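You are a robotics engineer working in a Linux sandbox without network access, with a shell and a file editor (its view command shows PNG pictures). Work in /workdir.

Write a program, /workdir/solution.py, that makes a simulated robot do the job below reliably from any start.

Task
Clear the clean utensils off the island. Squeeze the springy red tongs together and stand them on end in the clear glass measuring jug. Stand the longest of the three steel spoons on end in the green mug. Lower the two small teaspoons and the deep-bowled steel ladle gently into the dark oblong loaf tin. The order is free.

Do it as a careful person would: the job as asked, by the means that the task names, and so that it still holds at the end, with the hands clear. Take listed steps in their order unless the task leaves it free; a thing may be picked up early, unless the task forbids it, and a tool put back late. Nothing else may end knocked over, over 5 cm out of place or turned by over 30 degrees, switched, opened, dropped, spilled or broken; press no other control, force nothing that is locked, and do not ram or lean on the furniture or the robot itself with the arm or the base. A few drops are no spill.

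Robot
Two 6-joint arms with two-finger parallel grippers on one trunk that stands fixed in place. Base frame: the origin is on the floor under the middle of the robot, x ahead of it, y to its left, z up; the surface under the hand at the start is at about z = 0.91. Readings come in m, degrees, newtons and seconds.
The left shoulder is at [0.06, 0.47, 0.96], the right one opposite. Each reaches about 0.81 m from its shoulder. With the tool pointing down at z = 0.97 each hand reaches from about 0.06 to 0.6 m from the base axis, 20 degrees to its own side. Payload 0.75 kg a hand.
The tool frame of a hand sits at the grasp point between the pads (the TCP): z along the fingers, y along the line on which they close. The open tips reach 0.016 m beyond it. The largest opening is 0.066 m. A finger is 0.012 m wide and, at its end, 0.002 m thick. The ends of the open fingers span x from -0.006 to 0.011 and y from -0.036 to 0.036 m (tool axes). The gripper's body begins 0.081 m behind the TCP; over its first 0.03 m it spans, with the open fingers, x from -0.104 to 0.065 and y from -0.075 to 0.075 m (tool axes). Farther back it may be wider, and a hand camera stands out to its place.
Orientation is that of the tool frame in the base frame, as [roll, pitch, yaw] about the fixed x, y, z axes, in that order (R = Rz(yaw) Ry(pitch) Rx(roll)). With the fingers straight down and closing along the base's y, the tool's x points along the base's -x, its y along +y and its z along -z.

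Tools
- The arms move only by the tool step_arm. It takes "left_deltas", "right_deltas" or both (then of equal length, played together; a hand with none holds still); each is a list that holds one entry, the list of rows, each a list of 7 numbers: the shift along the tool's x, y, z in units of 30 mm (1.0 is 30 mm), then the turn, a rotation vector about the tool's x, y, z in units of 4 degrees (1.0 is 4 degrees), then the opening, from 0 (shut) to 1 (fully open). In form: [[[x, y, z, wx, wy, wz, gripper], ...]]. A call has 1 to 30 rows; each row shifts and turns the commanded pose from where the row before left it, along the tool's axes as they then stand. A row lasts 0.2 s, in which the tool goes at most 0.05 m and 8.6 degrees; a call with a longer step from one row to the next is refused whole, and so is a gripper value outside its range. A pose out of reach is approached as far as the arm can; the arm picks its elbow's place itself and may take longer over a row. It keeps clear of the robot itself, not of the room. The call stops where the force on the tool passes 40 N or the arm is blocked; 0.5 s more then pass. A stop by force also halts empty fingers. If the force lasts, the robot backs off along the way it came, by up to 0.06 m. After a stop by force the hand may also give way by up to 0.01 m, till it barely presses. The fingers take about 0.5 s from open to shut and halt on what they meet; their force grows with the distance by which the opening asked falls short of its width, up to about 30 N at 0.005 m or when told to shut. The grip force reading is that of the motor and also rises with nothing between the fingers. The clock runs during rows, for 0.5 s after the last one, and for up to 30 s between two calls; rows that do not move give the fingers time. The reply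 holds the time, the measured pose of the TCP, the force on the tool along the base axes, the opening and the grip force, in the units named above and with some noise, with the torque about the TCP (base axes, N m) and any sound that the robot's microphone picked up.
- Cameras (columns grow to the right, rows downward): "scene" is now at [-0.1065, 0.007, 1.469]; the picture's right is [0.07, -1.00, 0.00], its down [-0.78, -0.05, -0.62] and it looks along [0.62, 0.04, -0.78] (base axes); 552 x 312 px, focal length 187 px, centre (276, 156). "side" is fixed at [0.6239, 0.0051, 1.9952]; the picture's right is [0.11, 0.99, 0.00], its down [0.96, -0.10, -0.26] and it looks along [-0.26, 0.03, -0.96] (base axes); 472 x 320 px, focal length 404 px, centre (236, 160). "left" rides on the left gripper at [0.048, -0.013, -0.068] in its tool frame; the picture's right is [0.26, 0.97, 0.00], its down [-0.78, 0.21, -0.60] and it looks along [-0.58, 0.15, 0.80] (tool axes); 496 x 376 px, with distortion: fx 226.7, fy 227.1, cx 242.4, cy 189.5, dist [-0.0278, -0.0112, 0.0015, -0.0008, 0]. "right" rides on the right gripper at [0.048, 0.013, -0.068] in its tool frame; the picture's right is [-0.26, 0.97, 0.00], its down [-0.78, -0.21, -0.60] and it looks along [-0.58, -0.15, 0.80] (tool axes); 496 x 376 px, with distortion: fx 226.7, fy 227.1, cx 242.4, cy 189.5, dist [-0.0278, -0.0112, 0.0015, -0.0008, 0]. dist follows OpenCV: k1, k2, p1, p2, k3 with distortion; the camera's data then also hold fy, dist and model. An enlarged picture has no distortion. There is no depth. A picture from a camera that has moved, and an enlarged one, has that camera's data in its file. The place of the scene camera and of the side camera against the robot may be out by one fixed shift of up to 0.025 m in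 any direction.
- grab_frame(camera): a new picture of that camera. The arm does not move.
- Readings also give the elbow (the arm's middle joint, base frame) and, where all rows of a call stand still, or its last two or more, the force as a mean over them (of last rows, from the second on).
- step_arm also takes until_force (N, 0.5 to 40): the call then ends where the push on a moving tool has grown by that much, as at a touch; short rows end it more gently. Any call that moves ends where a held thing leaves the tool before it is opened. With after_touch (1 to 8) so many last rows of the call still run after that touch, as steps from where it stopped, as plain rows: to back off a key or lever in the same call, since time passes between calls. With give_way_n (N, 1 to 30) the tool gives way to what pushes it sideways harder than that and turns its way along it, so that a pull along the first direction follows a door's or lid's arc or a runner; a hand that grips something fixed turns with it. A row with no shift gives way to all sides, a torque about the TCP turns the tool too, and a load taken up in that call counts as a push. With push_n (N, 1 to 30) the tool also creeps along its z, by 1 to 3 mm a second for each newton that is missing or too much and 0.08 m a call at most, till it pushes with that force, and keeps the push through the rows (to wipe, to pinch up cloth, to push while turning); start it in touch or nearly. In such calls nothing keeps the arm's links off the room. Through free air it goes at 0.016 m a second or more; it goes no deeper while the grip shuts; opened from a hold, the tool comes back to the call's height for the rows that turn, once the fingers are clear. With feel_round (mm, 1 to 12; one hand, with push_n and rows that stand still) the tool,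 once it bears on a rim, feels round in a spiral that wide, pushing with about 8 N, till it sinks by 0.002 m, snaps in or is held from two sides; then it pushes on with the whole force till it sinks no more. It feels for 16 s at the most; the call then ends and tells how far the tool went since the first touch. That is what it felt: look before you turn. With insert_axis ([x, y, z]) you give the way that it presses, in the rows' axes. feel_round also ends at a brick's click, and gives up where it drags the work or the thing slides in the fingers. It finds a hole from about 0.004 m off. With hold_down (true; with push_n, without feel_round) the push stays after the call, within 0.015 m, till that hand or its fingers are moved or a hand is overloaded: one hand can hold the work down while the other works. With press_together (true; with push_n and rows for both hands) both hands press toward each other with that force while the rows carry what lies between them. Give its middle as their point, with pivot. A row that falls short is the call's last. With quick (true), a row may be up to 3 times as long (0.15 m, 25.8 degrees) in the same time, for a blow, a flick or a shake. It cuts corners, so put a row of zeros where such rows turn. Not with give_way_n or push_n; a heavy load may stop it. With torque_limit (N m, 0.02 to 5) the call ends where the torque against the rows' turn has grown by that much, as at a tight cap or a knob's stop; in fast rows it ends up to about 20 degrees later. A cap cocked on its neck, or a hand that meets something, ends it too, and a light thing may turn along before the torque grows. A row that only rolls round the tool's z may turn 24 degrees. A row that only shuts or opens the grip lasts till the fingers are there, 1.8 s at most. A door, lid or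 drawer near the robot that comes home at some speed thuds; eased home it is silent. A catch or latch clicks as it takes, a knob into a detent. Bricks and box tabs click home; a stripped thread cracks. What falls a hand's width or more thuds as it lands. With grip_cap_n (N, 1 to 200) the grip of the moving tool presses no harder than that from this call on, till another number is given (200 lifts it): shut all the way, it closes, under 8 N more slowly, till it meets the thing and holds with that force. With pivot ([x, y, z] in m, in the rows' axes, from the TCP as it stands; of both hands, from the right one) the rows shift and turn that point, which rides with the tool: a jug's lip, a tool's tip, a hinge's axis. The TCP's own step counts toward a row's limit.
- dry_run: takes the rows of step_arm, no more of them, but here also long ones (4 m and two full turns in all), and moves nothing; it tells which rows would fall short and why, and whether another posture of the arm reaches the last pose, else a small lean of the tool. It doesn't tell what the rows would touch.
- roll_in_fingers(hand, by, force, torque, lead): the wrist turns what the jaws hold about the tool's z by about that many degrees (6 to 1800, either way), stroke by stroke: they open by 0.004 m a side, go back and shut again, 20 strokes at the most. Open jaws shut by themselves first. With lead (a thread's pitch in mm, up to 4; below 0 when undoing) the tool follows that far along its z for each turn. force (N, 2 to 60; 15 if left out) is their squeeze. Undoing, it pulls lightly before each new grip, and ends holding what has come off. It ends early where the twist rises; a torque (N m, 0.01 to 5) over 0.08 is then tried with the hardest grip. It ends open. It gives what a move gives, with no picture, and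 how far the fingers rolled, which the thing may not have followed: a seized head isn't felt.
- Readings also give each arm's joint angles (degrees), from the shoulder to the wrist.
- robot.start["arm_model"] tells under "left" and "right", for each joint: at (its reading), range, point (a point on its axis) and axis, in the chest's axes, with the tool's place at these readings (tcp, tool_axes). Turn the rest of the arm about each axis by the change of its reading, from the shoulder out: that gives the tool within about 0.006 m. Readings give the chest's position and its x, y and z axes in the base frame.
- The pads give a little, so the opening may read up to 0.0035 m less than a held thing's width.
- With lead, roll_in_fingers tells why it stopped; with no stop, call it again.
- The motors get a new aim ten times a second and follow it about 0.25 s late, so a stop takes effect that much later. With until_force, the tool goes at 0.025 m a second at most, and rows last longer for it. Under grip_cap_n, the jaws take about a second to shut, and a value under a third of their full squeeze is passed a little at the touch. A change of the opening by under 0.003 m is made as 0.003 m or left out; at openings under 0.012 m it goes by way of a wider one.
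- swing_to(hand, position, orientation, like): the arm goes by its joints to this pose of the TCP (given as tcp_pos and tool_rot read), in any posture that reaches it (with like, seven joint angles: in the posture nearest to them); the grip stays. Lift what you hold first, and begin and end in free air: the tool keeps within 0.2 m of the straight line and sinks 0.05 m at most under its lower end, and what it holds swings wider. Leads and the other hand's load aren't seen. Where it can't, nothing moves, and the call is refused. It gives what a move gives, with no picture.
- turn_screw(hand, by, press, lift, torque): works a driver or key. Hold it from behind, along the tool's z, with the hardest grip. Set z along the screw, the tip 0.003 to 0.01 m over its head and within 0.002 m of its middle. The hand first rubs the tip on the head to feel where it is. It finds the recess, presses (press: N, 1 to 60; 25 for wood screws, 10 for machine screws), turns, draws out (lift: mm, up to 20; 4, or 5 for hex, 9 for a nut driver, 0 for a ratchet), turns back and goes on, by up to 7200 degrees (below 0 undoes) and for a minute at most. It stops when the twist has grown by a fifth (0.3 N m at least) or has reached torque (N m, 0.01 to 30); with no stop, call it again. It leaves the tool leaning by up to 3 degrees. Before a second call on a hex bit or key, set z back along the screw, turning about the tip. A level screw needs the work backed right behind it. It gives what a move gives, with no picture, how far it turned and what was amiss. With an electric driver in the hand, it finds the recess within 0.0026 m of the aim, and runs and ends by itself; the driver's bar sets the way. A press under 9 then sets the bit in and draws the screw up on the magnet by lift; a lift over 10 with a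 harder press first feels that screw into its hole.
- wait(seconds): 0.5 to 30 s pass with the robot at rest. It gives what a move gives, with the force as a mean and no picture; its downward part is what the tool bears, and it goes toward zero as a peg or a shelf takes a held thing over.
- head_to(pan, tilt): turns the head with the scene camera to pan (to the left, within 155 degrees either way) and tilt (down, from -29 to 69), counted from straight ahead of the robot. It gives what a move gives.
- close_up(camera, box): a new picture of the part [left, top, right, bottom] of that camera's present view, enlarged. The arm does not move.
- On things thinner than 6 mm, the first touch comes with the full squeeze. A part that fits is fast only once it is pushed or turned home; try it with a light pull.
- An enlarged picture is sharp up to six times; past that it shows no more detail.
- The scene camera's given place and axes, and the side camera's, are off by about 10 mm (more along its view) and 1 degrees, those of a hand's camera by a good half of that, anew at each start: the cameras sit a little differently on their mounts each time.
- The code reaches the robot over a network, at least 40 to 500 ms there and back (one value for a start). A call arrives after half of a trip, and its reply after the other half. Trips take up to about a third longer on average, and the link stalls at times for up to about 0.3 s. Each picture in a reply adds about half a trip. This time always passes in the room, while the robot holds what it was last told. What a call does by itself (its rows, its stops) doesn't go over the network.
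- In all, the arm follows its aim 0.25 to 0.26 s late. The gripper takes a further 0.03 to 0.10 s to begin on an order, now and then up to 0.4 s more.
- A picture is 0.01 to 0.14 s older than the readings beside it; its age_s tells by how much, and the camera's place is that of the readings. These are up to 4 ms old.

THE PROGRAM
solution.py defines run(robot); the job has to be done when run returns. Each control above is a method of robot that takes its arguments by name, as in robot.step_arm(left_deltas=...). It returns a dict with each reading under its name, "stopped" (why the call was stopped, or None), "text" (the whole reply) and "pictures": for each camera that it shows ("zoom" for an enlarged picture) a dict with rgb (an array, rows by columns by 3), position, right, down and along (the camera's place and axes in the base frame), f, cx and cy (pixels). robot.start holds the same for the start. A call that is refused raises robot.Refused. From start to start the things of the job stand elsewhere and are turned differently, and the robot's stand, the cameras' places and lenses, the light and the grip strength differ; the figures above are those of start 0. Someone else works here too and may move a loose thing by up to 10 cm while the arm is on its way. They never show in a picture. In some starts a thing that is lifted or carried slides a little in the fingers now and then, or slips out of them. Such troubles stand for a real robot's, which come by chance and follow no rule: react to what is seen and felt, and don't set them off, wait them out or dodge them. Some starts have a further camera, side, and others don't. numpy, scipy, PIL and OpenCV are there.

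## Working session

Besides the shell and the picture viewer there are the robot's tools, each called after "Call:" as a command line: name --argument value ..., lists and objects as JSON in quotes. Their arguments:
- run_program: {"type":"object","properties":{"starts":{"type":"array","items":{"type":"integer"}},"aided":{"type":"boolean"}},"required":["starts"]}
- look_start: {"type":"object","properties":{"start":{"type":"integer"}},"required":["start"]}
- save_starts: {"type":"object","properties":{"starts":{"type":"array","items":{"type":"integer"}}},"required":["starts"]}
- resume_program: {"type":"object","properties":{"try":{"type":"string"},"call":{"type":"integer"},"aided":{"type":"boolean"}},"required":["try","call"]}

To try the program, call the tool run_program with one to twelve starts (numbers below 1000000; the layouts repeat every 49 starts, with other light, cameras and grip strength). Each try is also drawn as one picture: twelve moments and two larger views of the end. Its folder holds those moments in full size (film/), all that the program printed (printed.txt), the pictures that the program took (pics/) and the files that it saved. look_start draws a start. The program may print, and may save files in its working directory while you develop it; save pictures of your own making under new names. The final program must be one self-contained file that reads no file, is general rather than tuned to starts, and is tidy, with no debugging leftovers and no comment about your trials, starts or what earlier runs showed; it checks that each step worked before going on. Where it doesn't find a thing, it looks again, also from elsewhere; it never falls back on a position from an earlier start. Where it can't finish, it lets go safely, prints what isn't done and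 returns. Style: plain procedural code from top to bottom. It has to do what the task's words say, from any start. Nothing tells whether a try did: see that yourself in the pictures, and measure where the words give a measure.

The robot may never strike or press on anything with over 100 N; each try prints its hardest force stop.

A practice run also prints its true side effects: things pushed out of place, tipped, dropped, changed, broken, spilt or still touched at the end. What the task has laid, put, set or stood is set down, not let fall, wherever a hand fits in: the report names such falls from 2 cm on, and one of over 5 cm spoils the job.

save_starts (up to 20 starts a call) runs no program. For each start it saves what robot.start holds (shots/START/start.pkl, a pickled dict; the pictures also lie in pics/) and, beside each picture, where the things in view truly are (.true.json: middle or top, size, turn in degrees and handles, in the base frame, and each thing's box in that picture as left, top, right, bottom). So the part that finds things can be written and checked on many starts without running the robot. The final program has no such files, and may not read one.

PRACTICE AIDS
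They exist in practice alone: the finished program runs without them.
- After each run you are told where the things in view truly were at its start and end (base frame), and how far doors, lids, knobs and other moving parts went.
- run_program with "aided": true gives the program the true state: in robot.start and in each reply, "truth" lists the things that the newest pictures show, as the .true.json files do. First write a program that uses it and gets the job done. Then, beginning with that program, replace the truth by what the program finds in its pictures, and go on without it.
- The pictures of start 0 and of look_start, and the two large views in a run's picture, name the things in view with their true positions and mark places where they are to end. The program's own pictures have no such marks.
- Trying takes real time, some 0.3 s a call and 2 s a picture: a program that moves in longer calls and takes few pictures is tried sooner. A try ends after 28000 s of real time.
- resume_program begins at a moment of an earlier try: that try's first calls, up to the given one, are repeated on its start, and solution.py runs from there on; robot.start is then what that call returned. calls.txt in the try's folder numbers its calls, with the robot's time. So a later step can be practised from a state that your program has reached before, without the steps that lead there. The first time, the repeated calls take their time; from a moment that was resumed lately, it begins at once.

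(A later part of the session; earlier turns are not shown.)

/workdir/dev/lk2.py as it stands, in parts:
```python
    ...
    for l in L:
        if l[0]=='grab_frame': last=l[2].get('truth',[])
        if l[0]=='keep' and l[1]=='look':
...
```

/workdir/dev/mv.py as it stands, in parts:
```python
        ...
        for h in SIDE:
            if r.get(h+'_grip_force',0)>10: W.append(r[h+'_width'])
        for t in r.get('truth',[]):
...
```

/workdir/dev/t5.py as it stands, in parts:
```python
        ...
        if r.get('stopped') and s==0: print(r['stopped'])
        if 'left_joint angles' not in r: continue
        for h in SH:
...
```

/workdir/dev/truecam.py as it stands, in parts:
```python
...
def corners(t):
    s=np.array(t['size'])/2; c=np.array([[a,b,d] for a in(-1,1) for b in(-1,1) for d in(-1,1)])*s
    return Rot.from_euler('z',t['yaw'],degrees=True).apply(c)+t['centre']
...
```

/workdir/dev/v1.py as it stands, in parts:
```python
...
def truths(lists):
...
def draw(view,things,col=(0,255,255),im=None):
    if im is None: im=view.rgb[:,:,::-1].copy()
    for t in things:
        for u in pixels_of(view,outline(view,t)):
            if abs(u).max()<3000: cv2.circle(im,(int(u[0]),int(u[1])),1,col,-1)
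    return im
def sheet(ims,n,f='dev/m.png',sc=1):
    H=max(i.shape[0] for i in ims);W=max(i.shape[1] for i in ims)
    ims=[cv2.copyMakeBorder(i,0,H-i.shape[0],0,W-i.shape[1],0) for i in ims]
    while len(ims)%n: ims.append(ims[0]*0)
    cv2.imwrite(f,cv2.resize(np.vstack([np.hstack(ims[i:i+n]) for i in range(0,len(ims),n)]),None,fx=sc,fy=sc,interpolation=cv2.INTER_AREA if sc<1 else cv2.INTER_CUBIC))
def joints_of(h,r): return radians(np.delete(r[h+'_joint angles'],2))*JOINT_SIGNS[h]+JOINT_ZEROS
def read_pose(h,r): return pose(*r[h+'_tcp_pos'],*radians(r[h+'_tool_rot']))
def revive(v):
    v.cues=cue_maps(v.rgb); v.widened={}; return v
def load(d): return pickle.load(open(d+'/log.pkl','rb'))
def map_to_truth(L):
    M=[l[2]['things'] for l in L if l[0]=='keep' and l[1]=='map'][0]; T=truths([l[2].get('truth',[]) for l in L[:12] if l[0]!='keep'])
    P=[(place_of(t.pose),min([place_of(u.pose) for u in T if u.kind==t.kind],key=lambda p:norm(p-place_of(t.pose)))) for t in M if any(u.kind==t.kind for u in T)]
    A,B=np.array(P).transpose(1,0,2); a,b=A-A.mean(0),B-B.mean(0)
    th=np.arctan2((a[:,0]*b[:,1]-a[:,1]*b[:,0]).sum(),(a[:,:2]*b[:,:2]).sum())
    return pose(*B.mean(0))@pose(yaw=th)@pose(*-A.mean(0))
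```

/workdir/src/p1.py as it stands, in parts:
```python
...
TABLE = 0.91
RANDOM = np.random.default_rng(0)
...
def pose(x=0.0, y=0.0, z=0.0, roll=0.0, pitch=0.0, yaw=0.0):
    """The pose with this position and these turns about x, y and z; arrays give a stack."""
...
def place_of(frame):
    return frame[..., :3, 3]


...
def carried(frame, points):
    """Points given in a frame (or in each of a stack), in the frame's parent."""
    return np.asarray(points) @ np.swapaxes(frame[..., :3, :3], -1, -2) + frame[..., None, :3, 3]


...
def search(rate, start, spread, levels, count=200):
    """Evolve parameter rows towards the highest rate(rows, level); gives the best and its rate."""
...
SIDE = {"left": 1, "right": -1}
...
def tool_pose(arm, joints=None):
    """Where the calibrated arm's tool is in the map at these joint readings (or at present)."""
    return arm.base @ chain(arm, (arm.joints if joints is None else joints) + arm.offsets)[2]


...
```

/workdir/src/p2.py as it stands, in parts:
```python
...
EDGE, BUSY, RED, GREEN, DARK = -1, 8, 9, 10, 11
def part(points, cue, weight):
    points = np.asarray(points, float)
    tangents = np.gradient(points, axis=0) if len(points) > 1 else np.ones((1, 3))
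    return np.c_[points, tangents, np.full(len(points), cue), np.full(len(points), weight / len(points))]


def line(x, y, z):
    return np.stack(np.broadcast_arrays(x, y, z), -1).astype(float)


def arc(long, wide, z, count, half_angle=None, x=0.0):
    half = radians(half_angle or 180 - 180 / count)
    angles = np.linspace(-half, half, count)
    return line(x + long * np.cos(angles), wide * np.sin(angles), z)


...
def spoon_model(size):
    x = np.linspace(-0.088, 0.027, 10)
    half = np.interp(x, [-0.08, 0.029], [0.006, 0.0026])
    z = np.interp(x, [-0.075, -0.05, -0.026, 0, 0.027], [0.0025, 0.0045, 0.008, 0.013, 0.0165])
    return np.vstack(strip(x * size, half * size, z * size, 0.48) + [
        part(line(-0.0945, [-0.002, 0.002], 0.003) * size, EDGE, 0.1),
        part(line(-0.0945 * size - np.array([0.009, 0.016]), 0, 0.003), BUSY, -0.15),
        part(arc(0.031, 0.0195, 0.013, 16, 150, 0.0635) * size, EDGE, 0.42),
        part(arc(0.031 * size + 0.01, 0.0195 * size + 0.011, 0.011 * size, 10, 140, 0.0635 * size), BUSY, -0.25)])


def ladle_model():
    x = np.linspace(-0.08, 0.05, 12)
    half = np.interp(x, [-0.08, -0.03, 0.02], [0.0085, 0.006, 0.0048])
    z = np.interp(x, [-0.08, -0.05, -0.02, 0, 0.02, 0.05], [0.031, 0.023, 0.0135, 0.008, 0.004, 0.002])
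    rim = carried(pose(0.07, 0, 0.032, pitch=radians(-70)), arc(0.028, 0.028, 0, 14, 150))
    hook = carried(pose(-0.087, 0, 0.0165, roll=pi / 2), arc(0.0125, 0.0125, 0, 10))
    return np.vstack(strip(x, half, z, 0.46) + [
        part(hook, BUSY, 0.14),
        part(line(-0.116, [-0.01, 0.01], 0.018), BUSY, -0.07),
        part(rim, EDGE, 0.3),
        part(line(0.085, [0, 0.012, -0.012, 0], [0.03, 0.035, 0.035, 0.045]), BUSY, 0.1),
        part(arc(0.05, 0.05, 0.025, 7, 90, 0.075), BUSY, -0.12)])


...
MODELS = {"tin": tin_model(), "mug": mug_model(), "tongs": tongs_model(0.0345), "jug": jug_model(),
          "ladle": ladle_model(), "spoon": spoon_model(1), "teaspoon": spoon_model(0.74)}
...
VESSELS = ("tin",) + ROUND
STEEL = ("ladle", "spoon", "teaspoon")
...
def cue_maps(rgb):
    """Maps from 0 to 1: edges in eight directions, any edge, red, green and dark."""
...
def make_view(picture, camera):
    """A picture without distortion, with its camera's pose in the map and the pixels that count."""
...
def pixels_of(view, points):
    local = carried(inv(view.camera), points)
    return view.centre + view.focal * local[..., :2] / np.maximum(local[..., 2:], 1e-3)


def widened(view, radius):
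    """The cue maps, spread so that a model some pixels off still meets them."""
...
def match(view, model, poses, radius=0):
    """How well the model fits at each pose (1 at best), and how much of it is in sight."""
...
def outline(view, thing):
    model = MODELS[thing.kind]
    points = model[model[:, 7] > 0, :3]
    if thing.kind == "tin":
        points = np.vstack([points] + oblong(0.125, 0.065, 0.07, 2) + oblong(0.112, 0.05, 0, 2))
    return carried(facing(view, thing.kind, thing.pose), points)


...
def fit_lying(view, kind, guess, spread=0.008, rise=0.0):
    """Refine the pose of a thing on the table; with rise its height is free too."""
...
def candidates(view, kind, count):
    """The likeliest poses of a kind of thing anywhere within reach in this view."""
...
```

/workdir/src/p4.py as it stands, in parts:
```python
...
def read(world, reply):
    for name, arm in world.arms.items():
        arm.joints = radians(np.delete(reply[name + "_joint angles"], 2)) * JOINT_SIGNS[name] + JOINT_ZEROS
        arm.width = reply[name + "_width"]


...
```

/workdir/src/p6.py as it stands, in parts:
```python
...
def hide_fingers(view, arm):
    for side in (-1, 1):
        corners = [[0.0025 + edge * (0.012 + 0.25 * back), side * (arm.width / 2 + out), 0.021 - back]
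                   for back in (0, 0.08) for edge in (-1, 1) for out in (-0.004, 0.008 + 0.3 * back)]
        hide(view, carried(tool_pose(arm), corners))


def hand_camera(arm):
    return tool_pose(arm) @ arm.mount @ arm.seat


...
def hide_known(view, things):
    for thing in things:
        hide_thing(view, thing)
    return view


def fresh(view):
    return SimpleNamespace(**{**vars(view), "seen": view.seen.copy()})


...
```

View /workdir/dev/m.png

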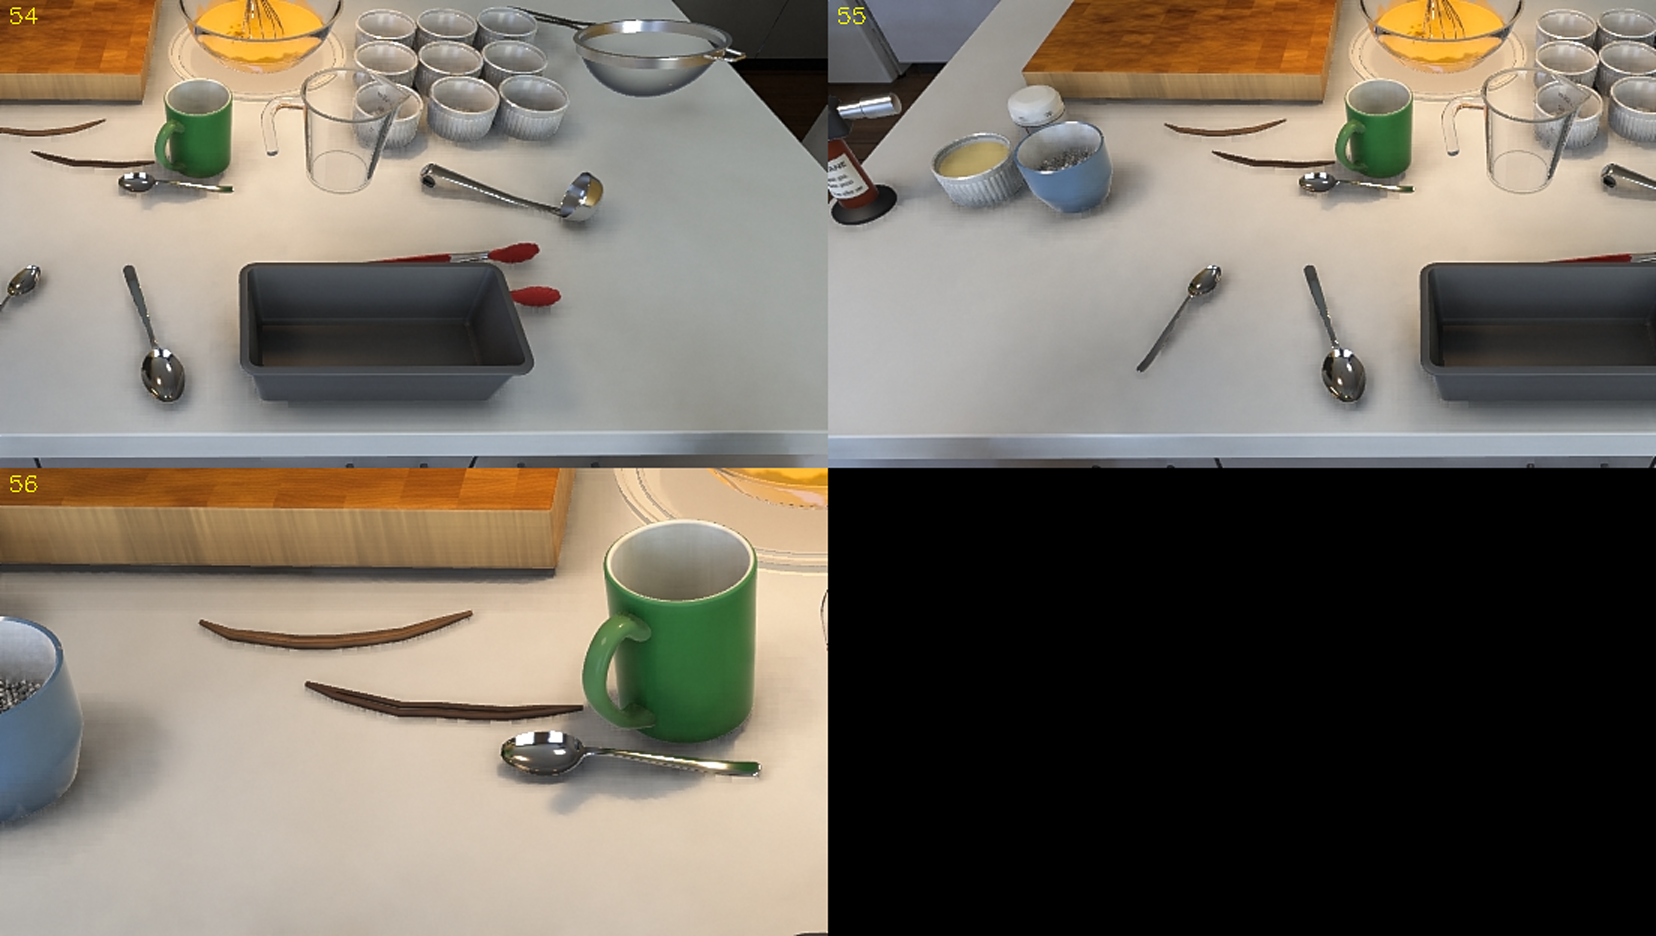

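```bash
cd /workdir; export OMP_NUM_THREADS=1 OPENBLAS_NUM_THREADS=1; cat > dev/db.py <<'E'
exec(open('dev/v1.py').read())
L=load('runs/008_start20'); K=[l[2] for l in L if l[0]=='keep' and l[1]=='map'][0]; X=map_to_truth(L); C=[l for l in L if l[0]!='keep']
things=[t for t in K['things'] if not(t.kind=='teaspoon' and t.pose[0,3]>0.45)]
T=[t for t in truths([l[2].get('truth',[]) for l in C[50:60]]) if t.kind=='teaspoon' and t.pose[0,3]>0.5][0]; P=inv(X)@T.pose; print(place_of(P)*1000)
ims=[]
for n in (54,55,56):
    v=hide_known(make_view(C[n-1][2]['pictures']['zoom'],K['head']),things)
    f,s=fit_lying(v,'teaspoon',P,0.004); print(n,place_of(f)*1000,'%.2f'%s,match(v,MODELS['teaspoon'],f),match(v,MODELS['teaspoon'],f,2))
    cs=candidates(v,'teaspoon',6)
    for g,s in cs: print('    ',place_of(g)*1000,'%.0f %.2f %.2f'%(degrees(np.arctan2(g[1,0],g[0,0])),s,match(v,MODELS['teaspoon'],g,2)[0]))
    im=(v.rgb[:,:,::-1]*(0.6+0.4*v.seen[...,None])).astype(np.uint8)
    ims.append(draw(v,[SimpleNamespace(kind='teaspoon',pose=f)],im=im))
sheet(ims,2,sc=1.5)
E
python dev/db.py
```

```text
[578.2  72.1 910. ]
54 [579.6  74.6 910. ] 0.23 (np.float32(0.22758447), np.float32(0.99999994)) (np.float32(0.5515428), np.float32(0.99999994))
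     [579.6  74.6 910. ] 88 0.23 0.55
     [689.7 240.2 910. ] -93 0.19 0.51
     [621.  163.2 910. ] 95 0.19 0.49
     [623.  194.8 910. ] -110 0.25 0.50
     [689.2 244.1 910. ] 106 0.17 0.47
     [ 215.4 -259.   910. ] 101 0.11 0.48
55 [578.7  74.5 910. ] 0.17 (np.float32(0.16637877), np.float32(0.99999994)) (np.float32(0.51830465), np.float32(0.99999994))
     [579.5  74.6 910. ] 89 0.17 0.51
     [623.1 194.8 910. ] -110 0.25 0.50
     [687.6 270.3 910. ] -104 0.15 0.49
     [620.2 157.1 910. ] 101 0.14 0.47
     [ 212.8 -150.1  910. ] 101 0.20 0.44
     [ 212.  -135.4  910. ] -100 0.19 0.44
56 [578.9  74.5 910. ] 0.16 (np.float32(0.16366945), np.float32(0.99999994)) (np.float32(0.5954698), np.float32(0.99999994))
     [578.8  74.5 910. ] 89 0.16 0.60
     [689.3 240.  910. ] 115 0.11 0.49
     [581.1  70.6 910. ] -106 0.20 0.48
     [618.2 158.5 910. ] 100 0.14 0.48
     [623.  198.5 910. ] -112 0.13 0.51
     [754.8 200.1 910. ] 97 0.11 0.47
```

View /workdir/dev/m.png

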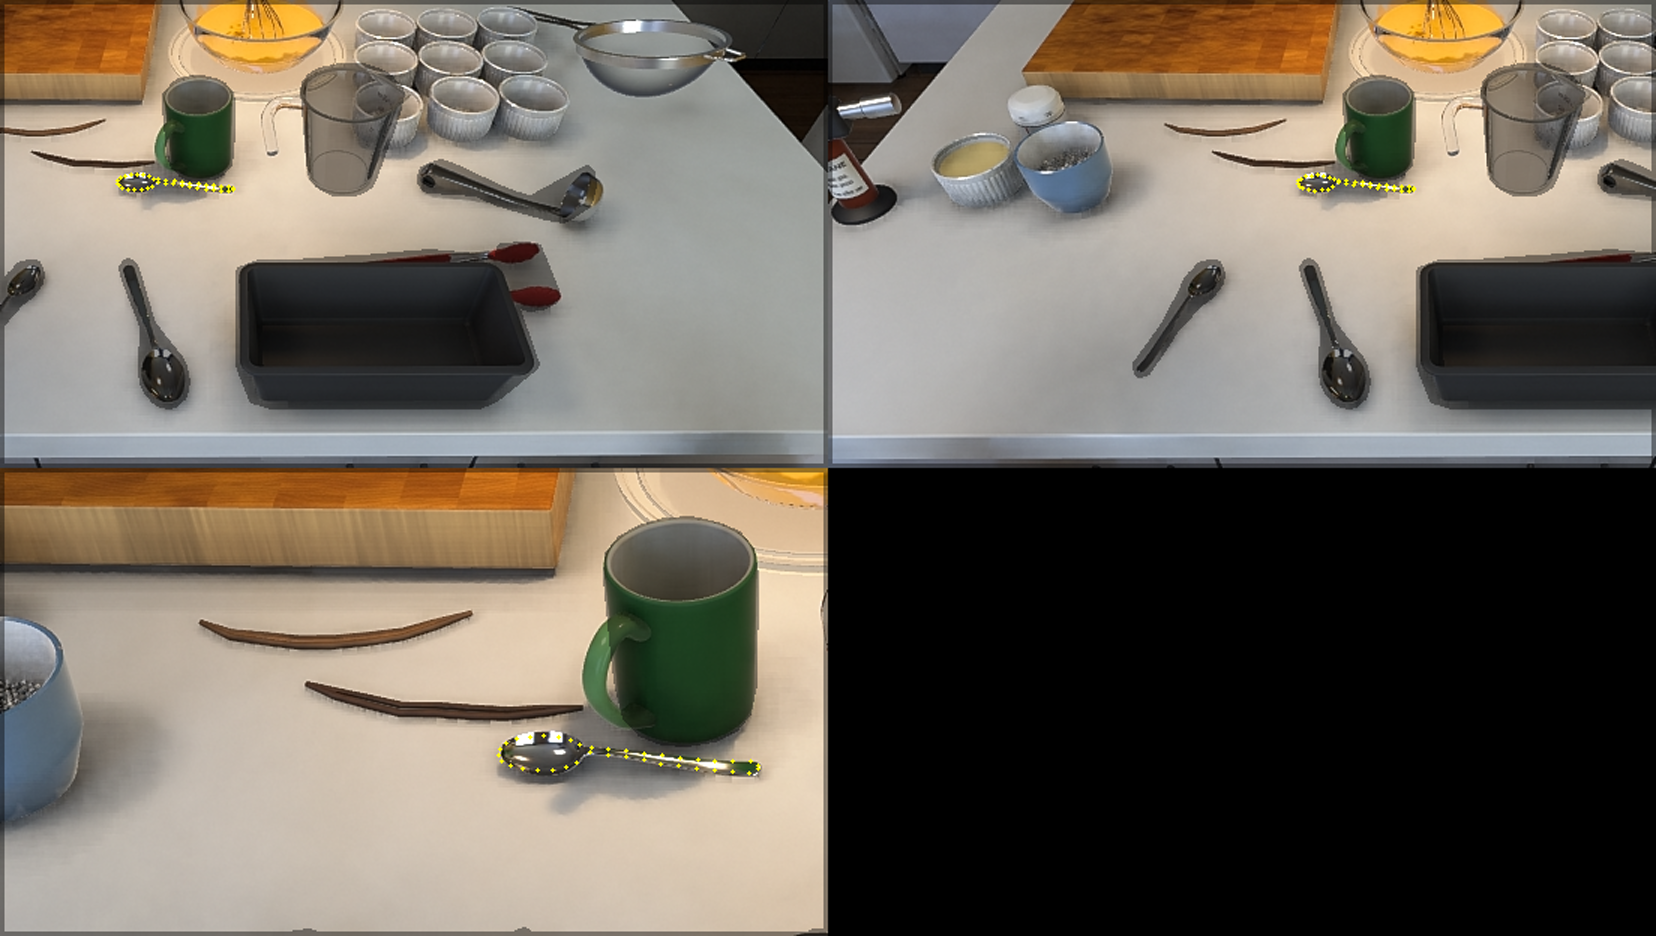

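```bash
cd /workdir; export OMP_NUM_THREADS=1 OPENBLAS_NUM_THREADS=1; cat >> dev/db.py <<'E'
M=MODELS['teaspoon']
for a,b,nm in ((0,10,'edge-'),(10,20,'beside-'),(20,30,'edge+'),(30,40,'beside+'),(40,42,'end'),(42,44,'beyond'),(44,60,'bowl'),(60,70,'around')):
    print(nm,[round(float(match(v,np.r_[r[:7],1][None],f)[0]),2) for r in M[a:b]])
c=v.cues; u=pixels_of(v,[place_of(f)])[0].astype(int); crop=lambda a:a[u[1]-40:u[1]+40,u[0]-110:u[0]+110]
sheet([crop(v.rgb[:,:,::-1])]+[cv2.cvtColor((crop(np.clip(a,0,1))*255).astype(np.uint8),cv2.COLOR_GRAY2BGR) for a in (c[BUSY],c[:8].max(0),widened(v,0)[:8].max(0))],2,sc=4)
E
python dev/db.py | tail -8; for k in teaspoon spoon ladle jug tongs mug tin; do echo -n "$k: "; for d in runs/008_start*; do grep -E "^([0-9]|1[0-9]|2[0-2]) find $k " $d/notes.txt | sed -E 's/.*\] \[\(([0-9.]+)\).*/\1/' | tr '\n' ' '; done; echo; done
```

```text
edge- [0.9, 0.73, 0.7, 0.39, 0.82, 0.74, 0.75, 0.4, 0.6, 0.63]
beside- [0.06, 0.78, 0.64, 0.73, 0.25, 0.25, 0.57, 0.5, 0.19, 0.0]
edge+ [0.58, 0.1, 0.48, 0.1, 0.06, 0.3, 0.08, 0.23, 0.28, 0.66]
beside+ [0.34, 0.45, 0.48, 0.78, 0.77, 0.8, 0.63, 0.47, 0.35, 0.58]
end [0.84, 0.64]
beyond [0.02, 0.0]
bowl [0.11, 0.01, 0.0, 0.03, 0.0, 0.01, 0.57, 0.53, 0.21, 0.16, 0.72, 0.7, 0.34, 0.3, 0.21, 0.33]
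around [0.0, 0.51, 0.68, 0.14, 0.0, 0.0, 0.21, 0.85, 0.95, 0.75]
teaspoon: 0.5 0.41 0.48 0.34 0.4 0.4 0.4 0.39 0.45 0.35 0.53 0.42 0.45 0.33 0.41 0.41 0.49 0.41 0.45 0.36 
spoon: 0.44 0.35 0.36 0.44 0.56 0.46 0.47 0.42 0.42 0.48 
ladle: 0.41 0.45 0.38 0.45 0.4 0.46 0.44 0.48 0.43 0.5 
jug: 0.42 0.41 0.37 0.41 0.4 0.39 0.37 0.39 0.4 0.42 
tongs: 0.78 0.77 0.85 0.73 0.53 0.65 0.75 0.72 0.8 0.5 
mug: 0.73 0.75 0.79 0.77 0.73 0.76 0.77 0.78 0.73 0.78 
tin: 0.67 0.67 0.67 0.64 0.68 0.66 0.71 0.59 0.63 0.64 
```

View /workdir/dev/m.png

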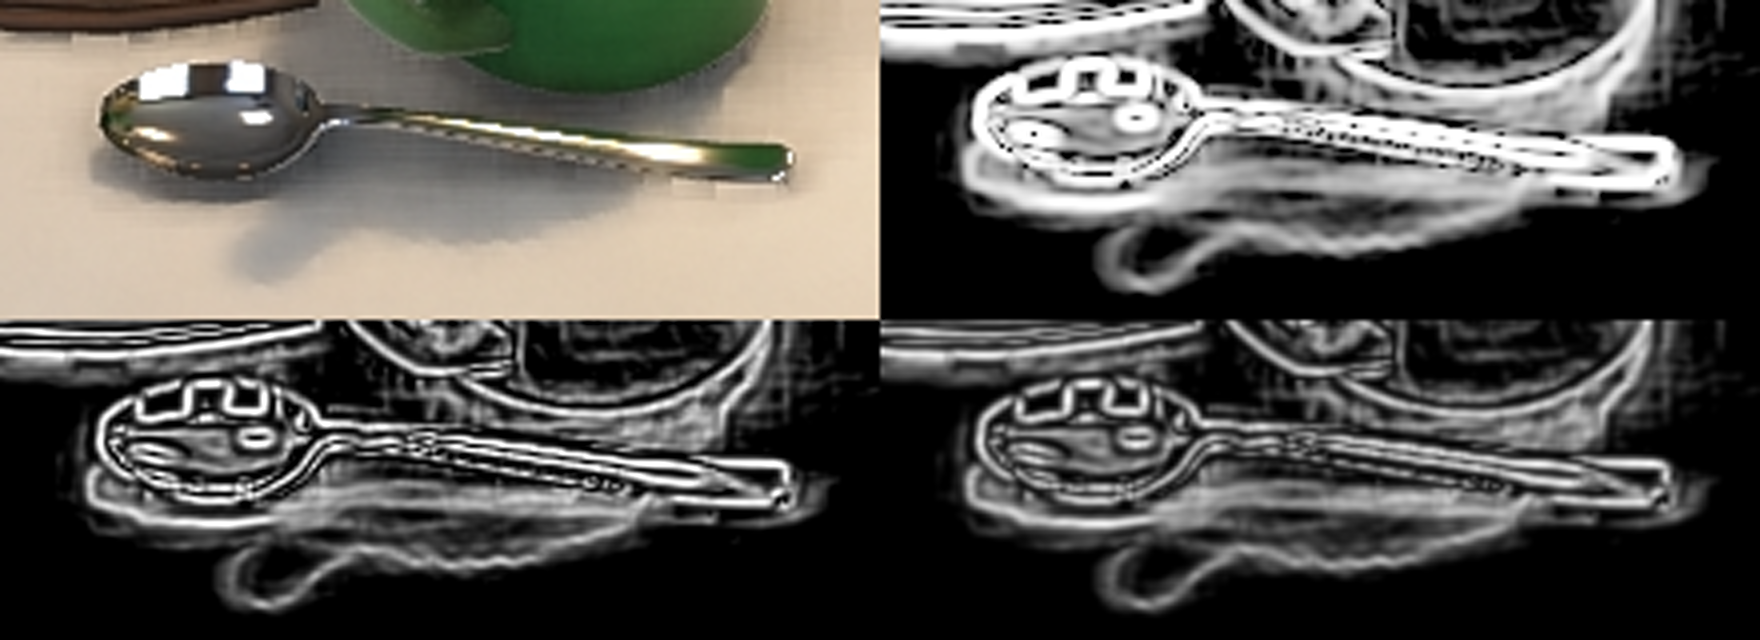

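```bash
cd /workdir; export OMP_NUM_THREADS=1 OPENBLAS_NUM_THREADS=1; cat > dev/geo.py <<'E'
# collect views of lying steel things
exec(open('dev/v1.py').read())
D={k:[] for k in STEEL}
for d in sorted(glob.glob('runs/008_start*')):
    L=load(d); K=[l[2] for l in L if l[0]=='keep' and l[1]=='map'][0]; things=K['things']
    Z=[]
    for l in L:
        if l[0]=='keep' and l[1]=='map': break
        if l[0]=='close_up': Z.append(l[2]['pictures']['zoom'])
    for t in things:
        if t.kind not in STEEL: continue
        vs=[make_view(z,K['head']) for z in Z if z['f']>700]
        v=min(vs,key=lambda v:norm(pixels_of(v,[place_of(t.pose)])[0]-[276,156])); hide_known(v,[u for u in things if u.kind=='tin'])
        D[t.kind].append((v.rgb,v.camera,v.focal,v.centre,v.seen>0,t.pose,'head'))
    for l in L:
        if l[0]=='keep' and l[1]=='look' and l[2]['kind'] in STEEL and l[2]['spread']==0.01 and l[2]['score']>0.33:
            k=l[2]; v=k['views'][0]
            if min(norm(place_of(t.pose-k['pose'])) for t in things if t.kind==k['kind'])<0.012: D[k['kind']].append((v.rgb,v.camera,v.focal,v.centre,v.seen>0,k['pose'],'hand'))
print({k:len(v) for k,v in D.items()}); pickle.dump(D,open('dev/geo.pkl','wb'))
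E
python dev/geo.py; cat > dev/geo2.py <<'E'
exec(open('dev/v1.py').read())
from scipy.optimize import minimize
from scipy.ndimage import map_coordinates
D=pickle.load(open('dev/geo.pkl','rb'))
def spoon(p,size):
    p=p*1e-3; x=np.linspace(-0.088,0.027,10); X=[-0.088,-0.07,-0.05,-0.026,0,0.027]
    half=np.interp(x,[-0.088,-0.07,-0.026,0.027],p[0:4]); z=np.interp(x,X,p[4:10])
    a=arc(p[10],p[11],0,16,150); a[:,1]*=1+p[15]*10*a[:,0]/p[10]; a=a+np.c_[np.full(16,p[12]),np.zeros(16),p[13]+p[14]*a[:,0]/p[10]]
    return np.vstack([part(line(x,s*half,z)*size,EDGE,0.24) for s in(-1,1)]+[part(line(-0.0945,[-0.002,0.002],p[4])*size,EDGE,0.1),part(a*size,EDGE,0.42)])
def ladle(p,size):
    p=p*1e-3; x=np.linspace(-0.08,0.05,12); half=np.interp(x,[-0.08,-0.03,0.02],p[0:3]); z=np.interp(x,[-0.08,-0.05,-0.02,0,0.02,0.05],p[3:9])
    rim=carried(pose(p[9],0,p[10],pitch=radians(-p[11]*3000)),arc(p[12],p[12],0,14,150))
    return np.vstack([part(line(x,s*half,z),EDGE,0.23) for s in(-1,1)]+[part(rim,EDGE,0.3)])
kind=sys.argv[1]
f,p=(ladle,np.array([8.5,6,4.8,31,23,13.5,8,4,2,70,32,70/3,28])) if kind=='ladle' else (spoon,np.array([6,5.7,4.3,2.7,2.5,2.9,4.5,8,13,16.5,31,19.5,63.5,13,0,0]))
size=0.74 if kind=='teaspoon' else 1
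V=[]
for rgb,cam,fo,ce,seen,P,w in D[kind]:
    c=cue_maps(rgb)[:8]; V.append(SimpleNamespace(camera=cam,focal=fo,centre=ce,seen=seen,pose=P,w=w,c=np.array([cv2.GaussianBlur(a,(0,0),1.0)*seen+0.2*~seen for a in c],np.float32)))
def sc(v,m,P):
    F=inv(v.camera)@P; q=carried(F,m[:,:3]); t=m[:,3:6]@np.swapaxes(F[...,:3,:3],-1,-2); x,y=q[...,0]/q[...,2],q[...,1]/q[...,2]
    k=np.rint(np.arctan2(t[...,1]-y*t[...,2],t[...,0]-x*t[...,2])*8/pi).astype(int)&7
    return map_coordinates(v.c,[k,y*v.focal+v.centre[1]-.5,x*v.focal+v.centre[0]-.5],order=1,cval=0.2)@m[:,7]
for it in range(7):
    m=f(p,size)
    for v in V:
        ray=place_of(inv(v.pose)@v.camera); ps=lambda r:v.pose@pose(r[...,0]+r[...,3]*ray[0]/ray[2],r[...,1]+r[...,3]*ray[1]/ray[2],r[...,3],yaw=r[...,2])
        b,s=search(lambda r,_:sc(v,m,ps(r))-0.02*((v.pose[2,3]+r[:,3]-TABLE)/0.004)**2,np.zeros(4),[0.0015,0.0015,0.01,0.002],range(6),120); v.pose=ps(b); v.s=s
    print(it,[round(np.mean([v.s for v in V if v.w==w]),3) for w in('head','hand')],p,flush=True)
    tot=lambda p:np.mean([sc(v,m_,v.pose) for m_ in [f(p,size)] for v in V])
    for j in range(len(p)):
        ds=np.array([-2.4,-1.6,-1,-0.5,-0.2,0,0.2,0.5,1,1.6,2.4])*(0.4 if j<3 else 1); e=np.eye(len(p))[j]; p=p+e*ds[np.argmax([tot(p+e*d) for d in ds])]
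E
python dev/geo2.py teaspoon > /tmp/g1 & python dev/geo2.py spoon > /tmp/g2; python dev/geo2.py ladle >/tmp/g3; wait; for f in /tmp/g[123]; do sed -n '1p;4p;7p' $f | sed 's/np.float[0-9]*//g'; done
```

```text
{'ladle': 16, 'spoon': 21, 'teaspoon': 43}
0 [(0.441), (0.489)] [ 6.   5.7  4.3  2.7  2.5  2.9  4.5  8.  13.  16.5 31.  19.5 63.5 13.   0.   0. ]
3 [(0.472), (0.503)] [ 5.8  5.5  3.5  2.2  2.5  1.3  5.   9.6 14.8 18.3 31.  19.  63.5 12.8  0.2 -6.4]
6 [(0.473), (0.503)] [ 5.8  5.5  3.5  2.2  2.5  1.3  5.   9.8 14.8 18.3 31.  19.  63.5 12.8  0.2 -6.4]
0 [(0.459), (0.478)] [ 6.   5.7  4.3  2.7  2.5  2.9  4.5  8.  13.  16.5 31.  19.5 63.5 13.   0.   0. ]
3 [(0.481), (0.489)] [ 5.6  5.9  3.6  2.3  2.5  0.9  4.8  9.7 13.9 17.2 30.5 19.5 63.7 12.8 -0.2 -1.8]
6 [(0.481), (0.49)] [ 5.6  6.   3.6  2.3  2.5  0.9  4.8  9.7 13.9 17.2 30.5 19.5 63.7 12.8 -0.2 -1.8]
0 [(0.33), (0.326)] [ 8.5  6.   4.8 31.  23.  13.5  8.   4.   2.  70.  32.  23.3 28. ]
3 [(0.344), (0.344)] [ 8.1  5.5  4.6 30.7 23.  14.7  9.2  4.7  0.6 70.  32.  24.  28. ]
6 [(0.347), (0.345)] [ 8.1  5.4  4.6 30.7 23.  14.9  9.2  4.9  1.2 70.  32.  24.  27.6]
```

```bash
cd /workdir; cat dev/cand.py dev/cand2.py; ls -la dev/cand*.pkl
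```

```text
# candidates for the steel things, with labels
exec(open('dev/v1.py').read())
src=open('dev/fake.py').read(); exec(src[src.index('class Fake'):src.index('def note')])
CAM=pickle.load(open('dev/cam006.pkl','rb')); out=[]
for d in sorted(glob.glob('runs/006_start*'))[int(sys.argv[1])::2]:
    s=int(d.split('start')[1]); L=pickle.load(open(d+'/log.pkl','rb')); T=truths([l[2].get('truth',[]) for l in L])
    r=Fake(L); w=SimpleNamespace(robot=r,things=[t for t in T if t.kind in VESSELS+('tongs',)],head=CAM[s]); V=overviews(w)
    for kind in ('ladle','spoon','teaspoon'):
        C=[g for v in V for g in candidates(hide_known(fresh(v),w.things),kind,7)]+[(t.pose,9) for t in T if t.kind==kind]
        done=[]
        for f,sc in sorted(C,key=lambda g:-g[1]):
            if sc<0.15 or any(norm(place_of(f-o))<0.012 and f[:3,0]@o[:3,0]>0.9 for o in done): continue
            done.append(f)
            v=hide_known(close_view(w,place_of(f)+[0,0,.01],0.23),w.things); f2,s2=fit_lying(v,kind,f,0.004)
            near=min(T,key=lambda t:norm(place_of(t.pose-f2))); dist=norm(place_of(near.pose-f2))
            lab=near.kind==kind and dist<0.012 and near.pose[:3,0]@f2[:3,0]>0.9
            out.append(dict(s=s,kind=kind,pose=f2,score=s2,lab=lab,near=near.kind if dist<0.07 else '-',rgb=v.rgb,camera=v.camera,focal=v.focal,centre=v.centre,seen=v.seen.astype(np.uint8)))
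pickle.dump(out,open('dev/cand_%s.pkl'%sys.argv[1],'wb'))
exec(open('dev/v1.py').read())
C=pickle.load(open('dev/cand_0.pkl','rb'))+pickle.load(open('dev/cand_1.pkl','rb'))
ims=[]
for kind in ('ladle','spoon','teaspoon'):
    P=sorted(c['score'] for c in C if c['kind']==kind and c['lab']); N=sorted([c for c in C if c['kind']==kind and not c['lab']],key=lambda c:-c['score'])
    print(kind,len(N),'true',['%.2f'%p for p in P[:8]],'false',['%.2f%s'%(c['score'],c['near'][:3]) for c in N[:24]])
    for c in N[:10]:
        v=SimpleNamespace(**c); im=draw(v,[SimpleNamespace(kind=kind,pose=c['pose'])]); u=np.clip(pixels_of(v,[place_of(c['pose'])])[0].astype(int),[150,90],[552-150,312-90])
        im=im[u[1]-90:u[1]+90,u[0]-150:u[0]+150].copy(); cv2.putText(im,'%s %d %.2f'%(kind,c['s'],c['score']),(5,20),0,0.6,(0,0,255),2); ims.append(im)
sheet(ims,5)
-rw-r--r-- 1 agent agent    36456 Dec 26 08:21 dev/candF.pkl
-rw-r--r-- 1 agent agent 85470079 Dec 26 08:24 dev/cand_0.pkl
-rw-r--r-- 1 agent agent 76509568 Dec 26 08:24 dev/cand_1.pkl
```

```bash
cd /workdir; export OMP_NUM_THREADS=1 OPENBLAS_NUM_THREADS=1; rm dev/cand_?.pkl; python - <<'E'
import re
s=open('src/p2.py').read()
s=s.replace("half = np.interp(x, [-0.08, 0.029], [0.006, 0.0026])","half = np.interp(x, [-0.07, -0.026, 0.027], [0.0057, 0.0036, 0.0023])")
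s=s.replace("z = np.interp(x, [-0.075, -0.05, -0.026, 0, 0.027], [0.0025, 0.0045, 0.008, 0.013, 0.0165])","z = np.interp(x, [-0.07, -0.026, 0, 0.027], [0.0018, 0.0095, 0.0142, 0.0177])")
s=s.replace("[0.0085, 0.006, 0.0048]","[0.0081, 0.0055, 0.0046]").replace("[0.031, 0.023, 0.0135, 0.008, 0.004, 0.002]","[0.031, 0.023, 0.0147, 0.0092, 0.0048, 0.0012]")
open('src/p2.py','w').write(s)
E
cat > dev/cand.py <<'E'
# labelled candidates for the steel things from real pictures
exec(open('dev/v1.py').read())
out=[]
for d in sorted(glob.glob('runs/00[78]_start*'))[int(sys.argv[1])::2]:
    L=load(d); X=inv(map_to_truth(L)); K=[l[2] for l in L if l[0]=='keep' and l[1]=='map'][0]; A={l[2]['arm'].name:l[2]['arm'] for l in L if l[0]=='keep' and l[1]=='arm'}
    C=[l for l in L if l[0]!='keep']; done=[]; tin=[t for t in K['things'] if t.kind=='tin'][0]
    for n,(nm,kw,r) in enumerate(C):
        if 'left_joint angles' in r: last=r
        if nm not in('close_up','grab_frame') or 'truth' not in r: continue
        cam=kw['camera']; p=r['pictures'].get('zoom') or r['pictures'].get(cam)
        if max(last[h+'_grip_force'] for h in SIDE)>8: continue
        if cam=='scene':
            if nm!='close_up' or min(last[h+'_tcp_pos'][2] for h in SIDE)<1.2 or not 700<p['f']<1150: continue
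            v=make_view(p,K['head'])
        else:
            arm=A[cam]; arm.joints=joints_of(cam,last); arm.width=last[cam+'_width']
            if not 1.02<tool_pose(arm)[2,3]<1.2 or n<45: continue
            v=make_view(p,hand_camera(arm)); hide_fingers(v,arm)
        T=[t for t in truths([[t for t in r['truth'] if 'centre' not in t or t['centre'][2]<0.945]])]
        for t in T: t.pose=X@t.pose
        base=[t for t in K['things'] if t.kind in VESSELS]+[t for t in T if t.kind=='tongs']
        for kind in STEEL:
            w=hide_known(fresh(v),base+[t for t in T if t.kind in STEEL[:STEEL.index(kind)]])
            mine=[t for t in T if t.kind==kind and match(w,MODELS[kind],t.pose)[1]>0.8]
            G=[fit_lying(w,kind,t.pose,0.006) for t in mine]+(candidates(w,kind,3) if RANDOM.random()<0.5 else [])
            for f,s in G:
                if any(k==kind and c==cam and norm(place_of(f-o))<0.008 and f[:3,0]@o[:3,0]>0.9 and (c=='scene' or m==n) for k,c,o,m in done): continue
                near=min(T+base,key=lambda t:norm(place_of(t.pose-f))); dist=norm(place_of(near.pose-f))
                lab=near.kind==kind and dist<0.022 and near.pose[:3,0]@f[:3,0]>0.95
                if not lab and (near.kind==kind and dist<0.05 or match(w,MODELS[kind],f)[0]<0.15 or match(w,MODELS[kind],f)[1]<0.6): continue
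                done.append((kind,cam,f,n))
                U=pixels_of(w,outline(w,SimpleNamespace(kind=kind,pose=f))); a=np.clip(U.min(0).astype(int)-45,0,None); b=U.max(0).astype(int)+45
                out.append(dict(s=d[5:]+':%d'%(n+1),kind=kind,pose=f,score=s,lab=lab,cam=cam,near=near.kind if dist<0.07 else '-',rgb=w.rgb[a[1]:b[1],a[0]:b[0]].copy(),camera=w.camera,focal=w.focal,centre=w.centre-a,seen=w.seen[a[1]:b[1],a[0]:b[0]].astype(np.uint8)))
pickle.dump(out,open('dev/cand_%s.pkl'%sys.argv[1],'wb')); print(len(out))
E
(timeout 570 python dev/cand.py 0 & timeout 570 python dev/cand.py 1; wait)
```

```text
Traceback (most recent call last):
  File "/workdir/dev/cand.py", line 16, in <module>
    arm=A[cam]; arm.joints=joints_of(cam,last); arm.width=last[cam+'_width']
        ~^^^^^
KeyError: 'left'
Traceback (most recent call last):
  File "/workdir/dev/cand.py", line 16, in <module>
    arm=A[cam]; arm.joints=joints_of(cam,last); arm.width=last[cam+'_width']
        ~^^^^^
KeyError: 'left'
```

```bash
cd /workdir; export OMP_NUM_THREADS=1 OPENBLAS_NUM_THREADS=1; sed -i "s#runs/00\[78\]_start#runs/008_start#; s/RANDOM.random()<0.5/RANDOM.random()<0.8/" dev/cand.py; (timeout 570 python dev/cand.py 0 & timeout 570 python dev/cand.py 1; wait)
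```

```text
682
569
```

```bash
cd /workdir; export OMP_NUM_THREADS=1 OPENBLAS_NUM_THREADS=1; cat > dev/cand3.py <<'E'
exec(open('dev/v1.py').read())
C=pickle.load(open('dev/cand_0.pkl','rb'))+pickle.load(open('dev/cand_1.pkl','rb')); F=[]
for c in C:
    v=revive(SimpleNamespace(**c)); v.seen=v.seen.astype(np.float32); M=MODELS[c['kind']]; f=c['pose']; x=M[:,0]; pos=M[:,7]>0; E=x[pos].max()
    def m(sel,r=0,v=v):
        mm=M[sel].copy(); mm[:,7]=1/len(mm); return float(match(v,mm,f,r)[0])
    handle=(M[:,6]==EDGE)&(np.arange(len(M))<(40 if c['kind']!='ladle' else 48)); bowl=(M[:,6]==EDGE)&~handle&(x>0); neg=~pos
    v2=SimpleNamespace(**{**vars(v),'cues':np.clip((v.cues-0.6)/0.4,0,1),'widened':{}})
    points=M[pos,:3]; corners=pixels_of(v,carried(f,points[points[:,0]>0.55*E])); B=cv2.fillConvexPoly(np.zeros_like(v.seen),cv2.convexHull(corners.astype(np.int32)),1)
    grey=v.rgb.min(2).astype(float); table=np.percentile(grey[cv2.dilate(B,np.ones((25,25)))>B],80)+1 if B.any() else 1; ins=grey[B*v.seen>0]/table
    if len(ins)<10: ins=np.ones(3)
    d=dict(h0=m(handle),h1=m(handle,1),h2=m(handle,2),b0=m(bowl),b1=m(bowl,1),b2=m(bowl,2),bmin=min(m(bowl&(M[:,1]>0),1),m(bowl&(M[:,1]<0),1)),
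      hend=min(m(handle&(x<-0.5*E),1),m(handle&(x>-0.5*E),1)),
      end=float(match(v,part(points[points[:,0]<0.8*points[:,0].min()],BUSY,1),f)[0]),ns=m(neg&(abs(x)<0.9*E)&(x<0.45*E)),nb=m(neg&(x>0.45*E)),ne=m(neg&(x<-0.97*E)),
      ss=m(neg&(abs(x)<0.9*E)&(x<0.45*E),0,v2),sb=m(neg&(x>0.45*E),0,v2),se=m(neg&(x<-0.97*E),0,v2),
      bright=np.clip(np.percentile(ins,99)-1,0,.25)*4,dull=np.clip(.75-np.percentile(ins,10),0,.25)*4,fill=np.mean((ins<0.72)|(ins>1.1)),table=min(table/150,1))
    F.append(d)
pickle.dump([(c['kind'],c['lab'],c['cam'],c['s'],c['score'],c['near'],d) for c,d in zip(C,F)],open('dev/candF.pkl','wb'))
E
python dev/cand3.py; cat > dev/cand4.py <<'E'
import pickle,numpy as np
from scipy.optimize import minimize
R=pickle.load(open('dev/candF.pkl','rb'))
def fit(keys,kinds,lam=0.003):
    S=[r for r in R if r[0] in kinds]; X=np.array([[r[6][k] for k in keys]+[1] for r in S]); y=np.array([r[1] for r in S])*2-1
    w=minimize(lambda w:np.logaddexp(0,-y*(X@w)).sum()+lam*(w[:-1]**2).sum(),np.zeros(X.shape[1])).x; s=X@w
    print(kinds,'loss %.1f'%np.logaddexp(0,-y*s).sum(),' '.join('%s %.1f'%kv for kv in zip(keys+['1'],w)))
    print('   true',np.round(np.sort(s[y>0])[:8],1),'false',np.round(-np.sort(-s[y<0])[:8],1)); return S,s,y
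if __name__=='__main__':
  for k in('ladle','spoon','teaspoon'):
    S=[r for r in R if r[0]==k]; print(k,sum(r[1] for r in S),len(S),'old true',np.round(sorted(r[4] for r in S if r[1])[:8],2),'false',np.round(sorted((r[4] for r in S if not r[1]),reverse=True)[:8],2))
  for kinds in(['spoon','teaspoon'],['ladle']):
    fit(list(R[0][6]),kinds,0.01)
    fit(['h1','b1','end','ns','nb','ne','bright','dull','fill'],kinds,0.01)
    fit(['h1','b1','end','ss','sb','se','bright','dull','fill'],kinds,0.01)
E
python dev/cand4.py
```

```text
ladle 82 440 old true [0.13 0.16 0.16 0.16 0.19 0.2  0.2  0.21] false [0.43 0.42 0.42 0.41 0.39 0.36 0.36 0.36]
spoon 37 349 old true [0.1  0.15 0.18 0.19 0.2  0.21 0.24 0.27] false [0.34 0.32 0.31 0.29 0.29 0.29 0.29 0.28]
teaspoon 62 462 old true [0.05 0.06 0.1  0.13 0.18 0.2  0.26 0.26] false [0.35 0.34 0.33 0.32 0.32 0.31 0.31 0.3 ]
['spoon', 'teaspoon'] loss 63.0 h0 6.6 h1 3.0 h2 -4.2 b0 12.2 b1 1.8 b2 3.2 bmin 4.8 hend 4.6 end 2.8 ns -1.0 nb -1.4 ne 0.8 ss -13.4 sb 4.7 se 1.2 bright 1.3 dull -1.3 fill 3.0 table -2.3 1 -14.4
   true [-7.4 -4.4 -4.1 -2.7 -2.1 -2.  -1.9 -1.8] false [ 0.4 -0.1 -0.2 -0.4 -0.4 -0.5 -0.6 -0.7]
['spoon', 'teaspoon'] loss 83.0 h1 6.8 b1 14.0 end 3.7 ns -7.8 nb 1.4 ne 1.9 bright 1.7 dull -2.1 fill 3.8 1 -14.6
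   true [-6.9 -4.7 -4.6 -4.1 -3.6 -3.2 -3.  -2.6] false [ 0.8  0.7 -0.1 -0.2 -0.2 -0.3 -0.5 -0.6]
['spoon', 'teaspoon'] loss 74.8 h1 6.7 b1 15.2 end 3.4 ss -13.5 sb 5.3 se 1.9 bright 1.4 dull -2.0 fill 3.6 1 -15.4
   true [-6.4 -4.5 -4.4 -4.  -4.  -2.4 -2.3 -2.2] false [ 0.4 -0.1 -0.2 -0.3 -0.3 -0.4 -0.5 -0.6]
['ladle'] loss 85.6 h0 0.6 h1 13.6 h2 -3.4 b0 9.8 b1 -3.6 b2 8.8 bmin -1.0 hend -3.3 end 5.6 ns -3.6 nb -9.1 ne -3.5 ss 8.1 sb 4.2 se 2.1 bright 1.8 dull 0.2 fill 1.0 table -1.2 1 -12.6
   true [-3.8 -2.8 -2.7 -2.5 -2.4 -2.3 -2.2 -2.2] false [3.6 1.5 1.3 1.2 0.9 0.6 0.4 0.1]
['ladle'] loss 105.2 h1 6.1 b1 11.3 end 4.2 ns 0.7 nb -5.4 ne -1.7 bright 2.0 dull -0.1 fill 1.5 1 -12.1
   true [-4.2 -4.1 -4.  -3.4 -3.2 -3.1 -2.7 -2.5] false [3.1 2.2 1.3 0.6 0.1 0.1 0.1 0.1]
['ladle'] loss 111.3 h1 5.1 b1 9.6 end 3.3 ss 2.0 sb -1.7 se -0.6 bright 1.8 dull -0.4 fill 1.7 1 -11.4
   true [-4.  -4.  -3.5 -3.4 -3.2 -2.9 -2.8 -2.4] false [3.4 1.3 1.2 0.8 0.6 0.5 0.5 0.5]
```

```bash
cd /workdir; export OMP_NUM_THREADS=1 OPENBLAS_NUM_THREADS=1; cat > dev/cand2.py <<'E'
exec(open('dev/v1.py').read()); sys.path.insert(0,'dev'); import cand4
C=pickle.load(open('dev/cand_0.pkl','rb'))+pickle.load(open('dev/cand_1.pkl','rb')); ims=[]
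for kinds in(['spoon','teaspoon'],['ladle']):
    S,s,y=cand4.fit(['h1','b1','end','ns','nb','ne','bright','dull','fill'],kinds,0.01); c=[c for c in C if c['kind'] in kinds]
    for i in [i for i in np.argsort(s) if y[i]>0][:16]+[i for i in np.argsort(-s) if y[i]<0][:8]:
        v=SimpleNamespace(**c[i]); im=draw(v,[v],im=(v.rgb[:,:,::-1]*(0.6+0.4*v.seen[...,None])).astype(np.uint8)); k=min(230/im.shape[1],230/im.shape[0]); im=cv2.resize(im,None,fx=k,fy=k)
        cv2.putText(im,'%s %s %.1f %.2f'%(v.kind[:3],v.s[9:],s[i],v.score),(3,14),0,0.45,(0,160,0) if y[i]>0 else (0,0,255),2); ims.append(im)
sheet(ims,8)
E
python dev/cand2.py >/dev/null
```

```text
(no output)
```

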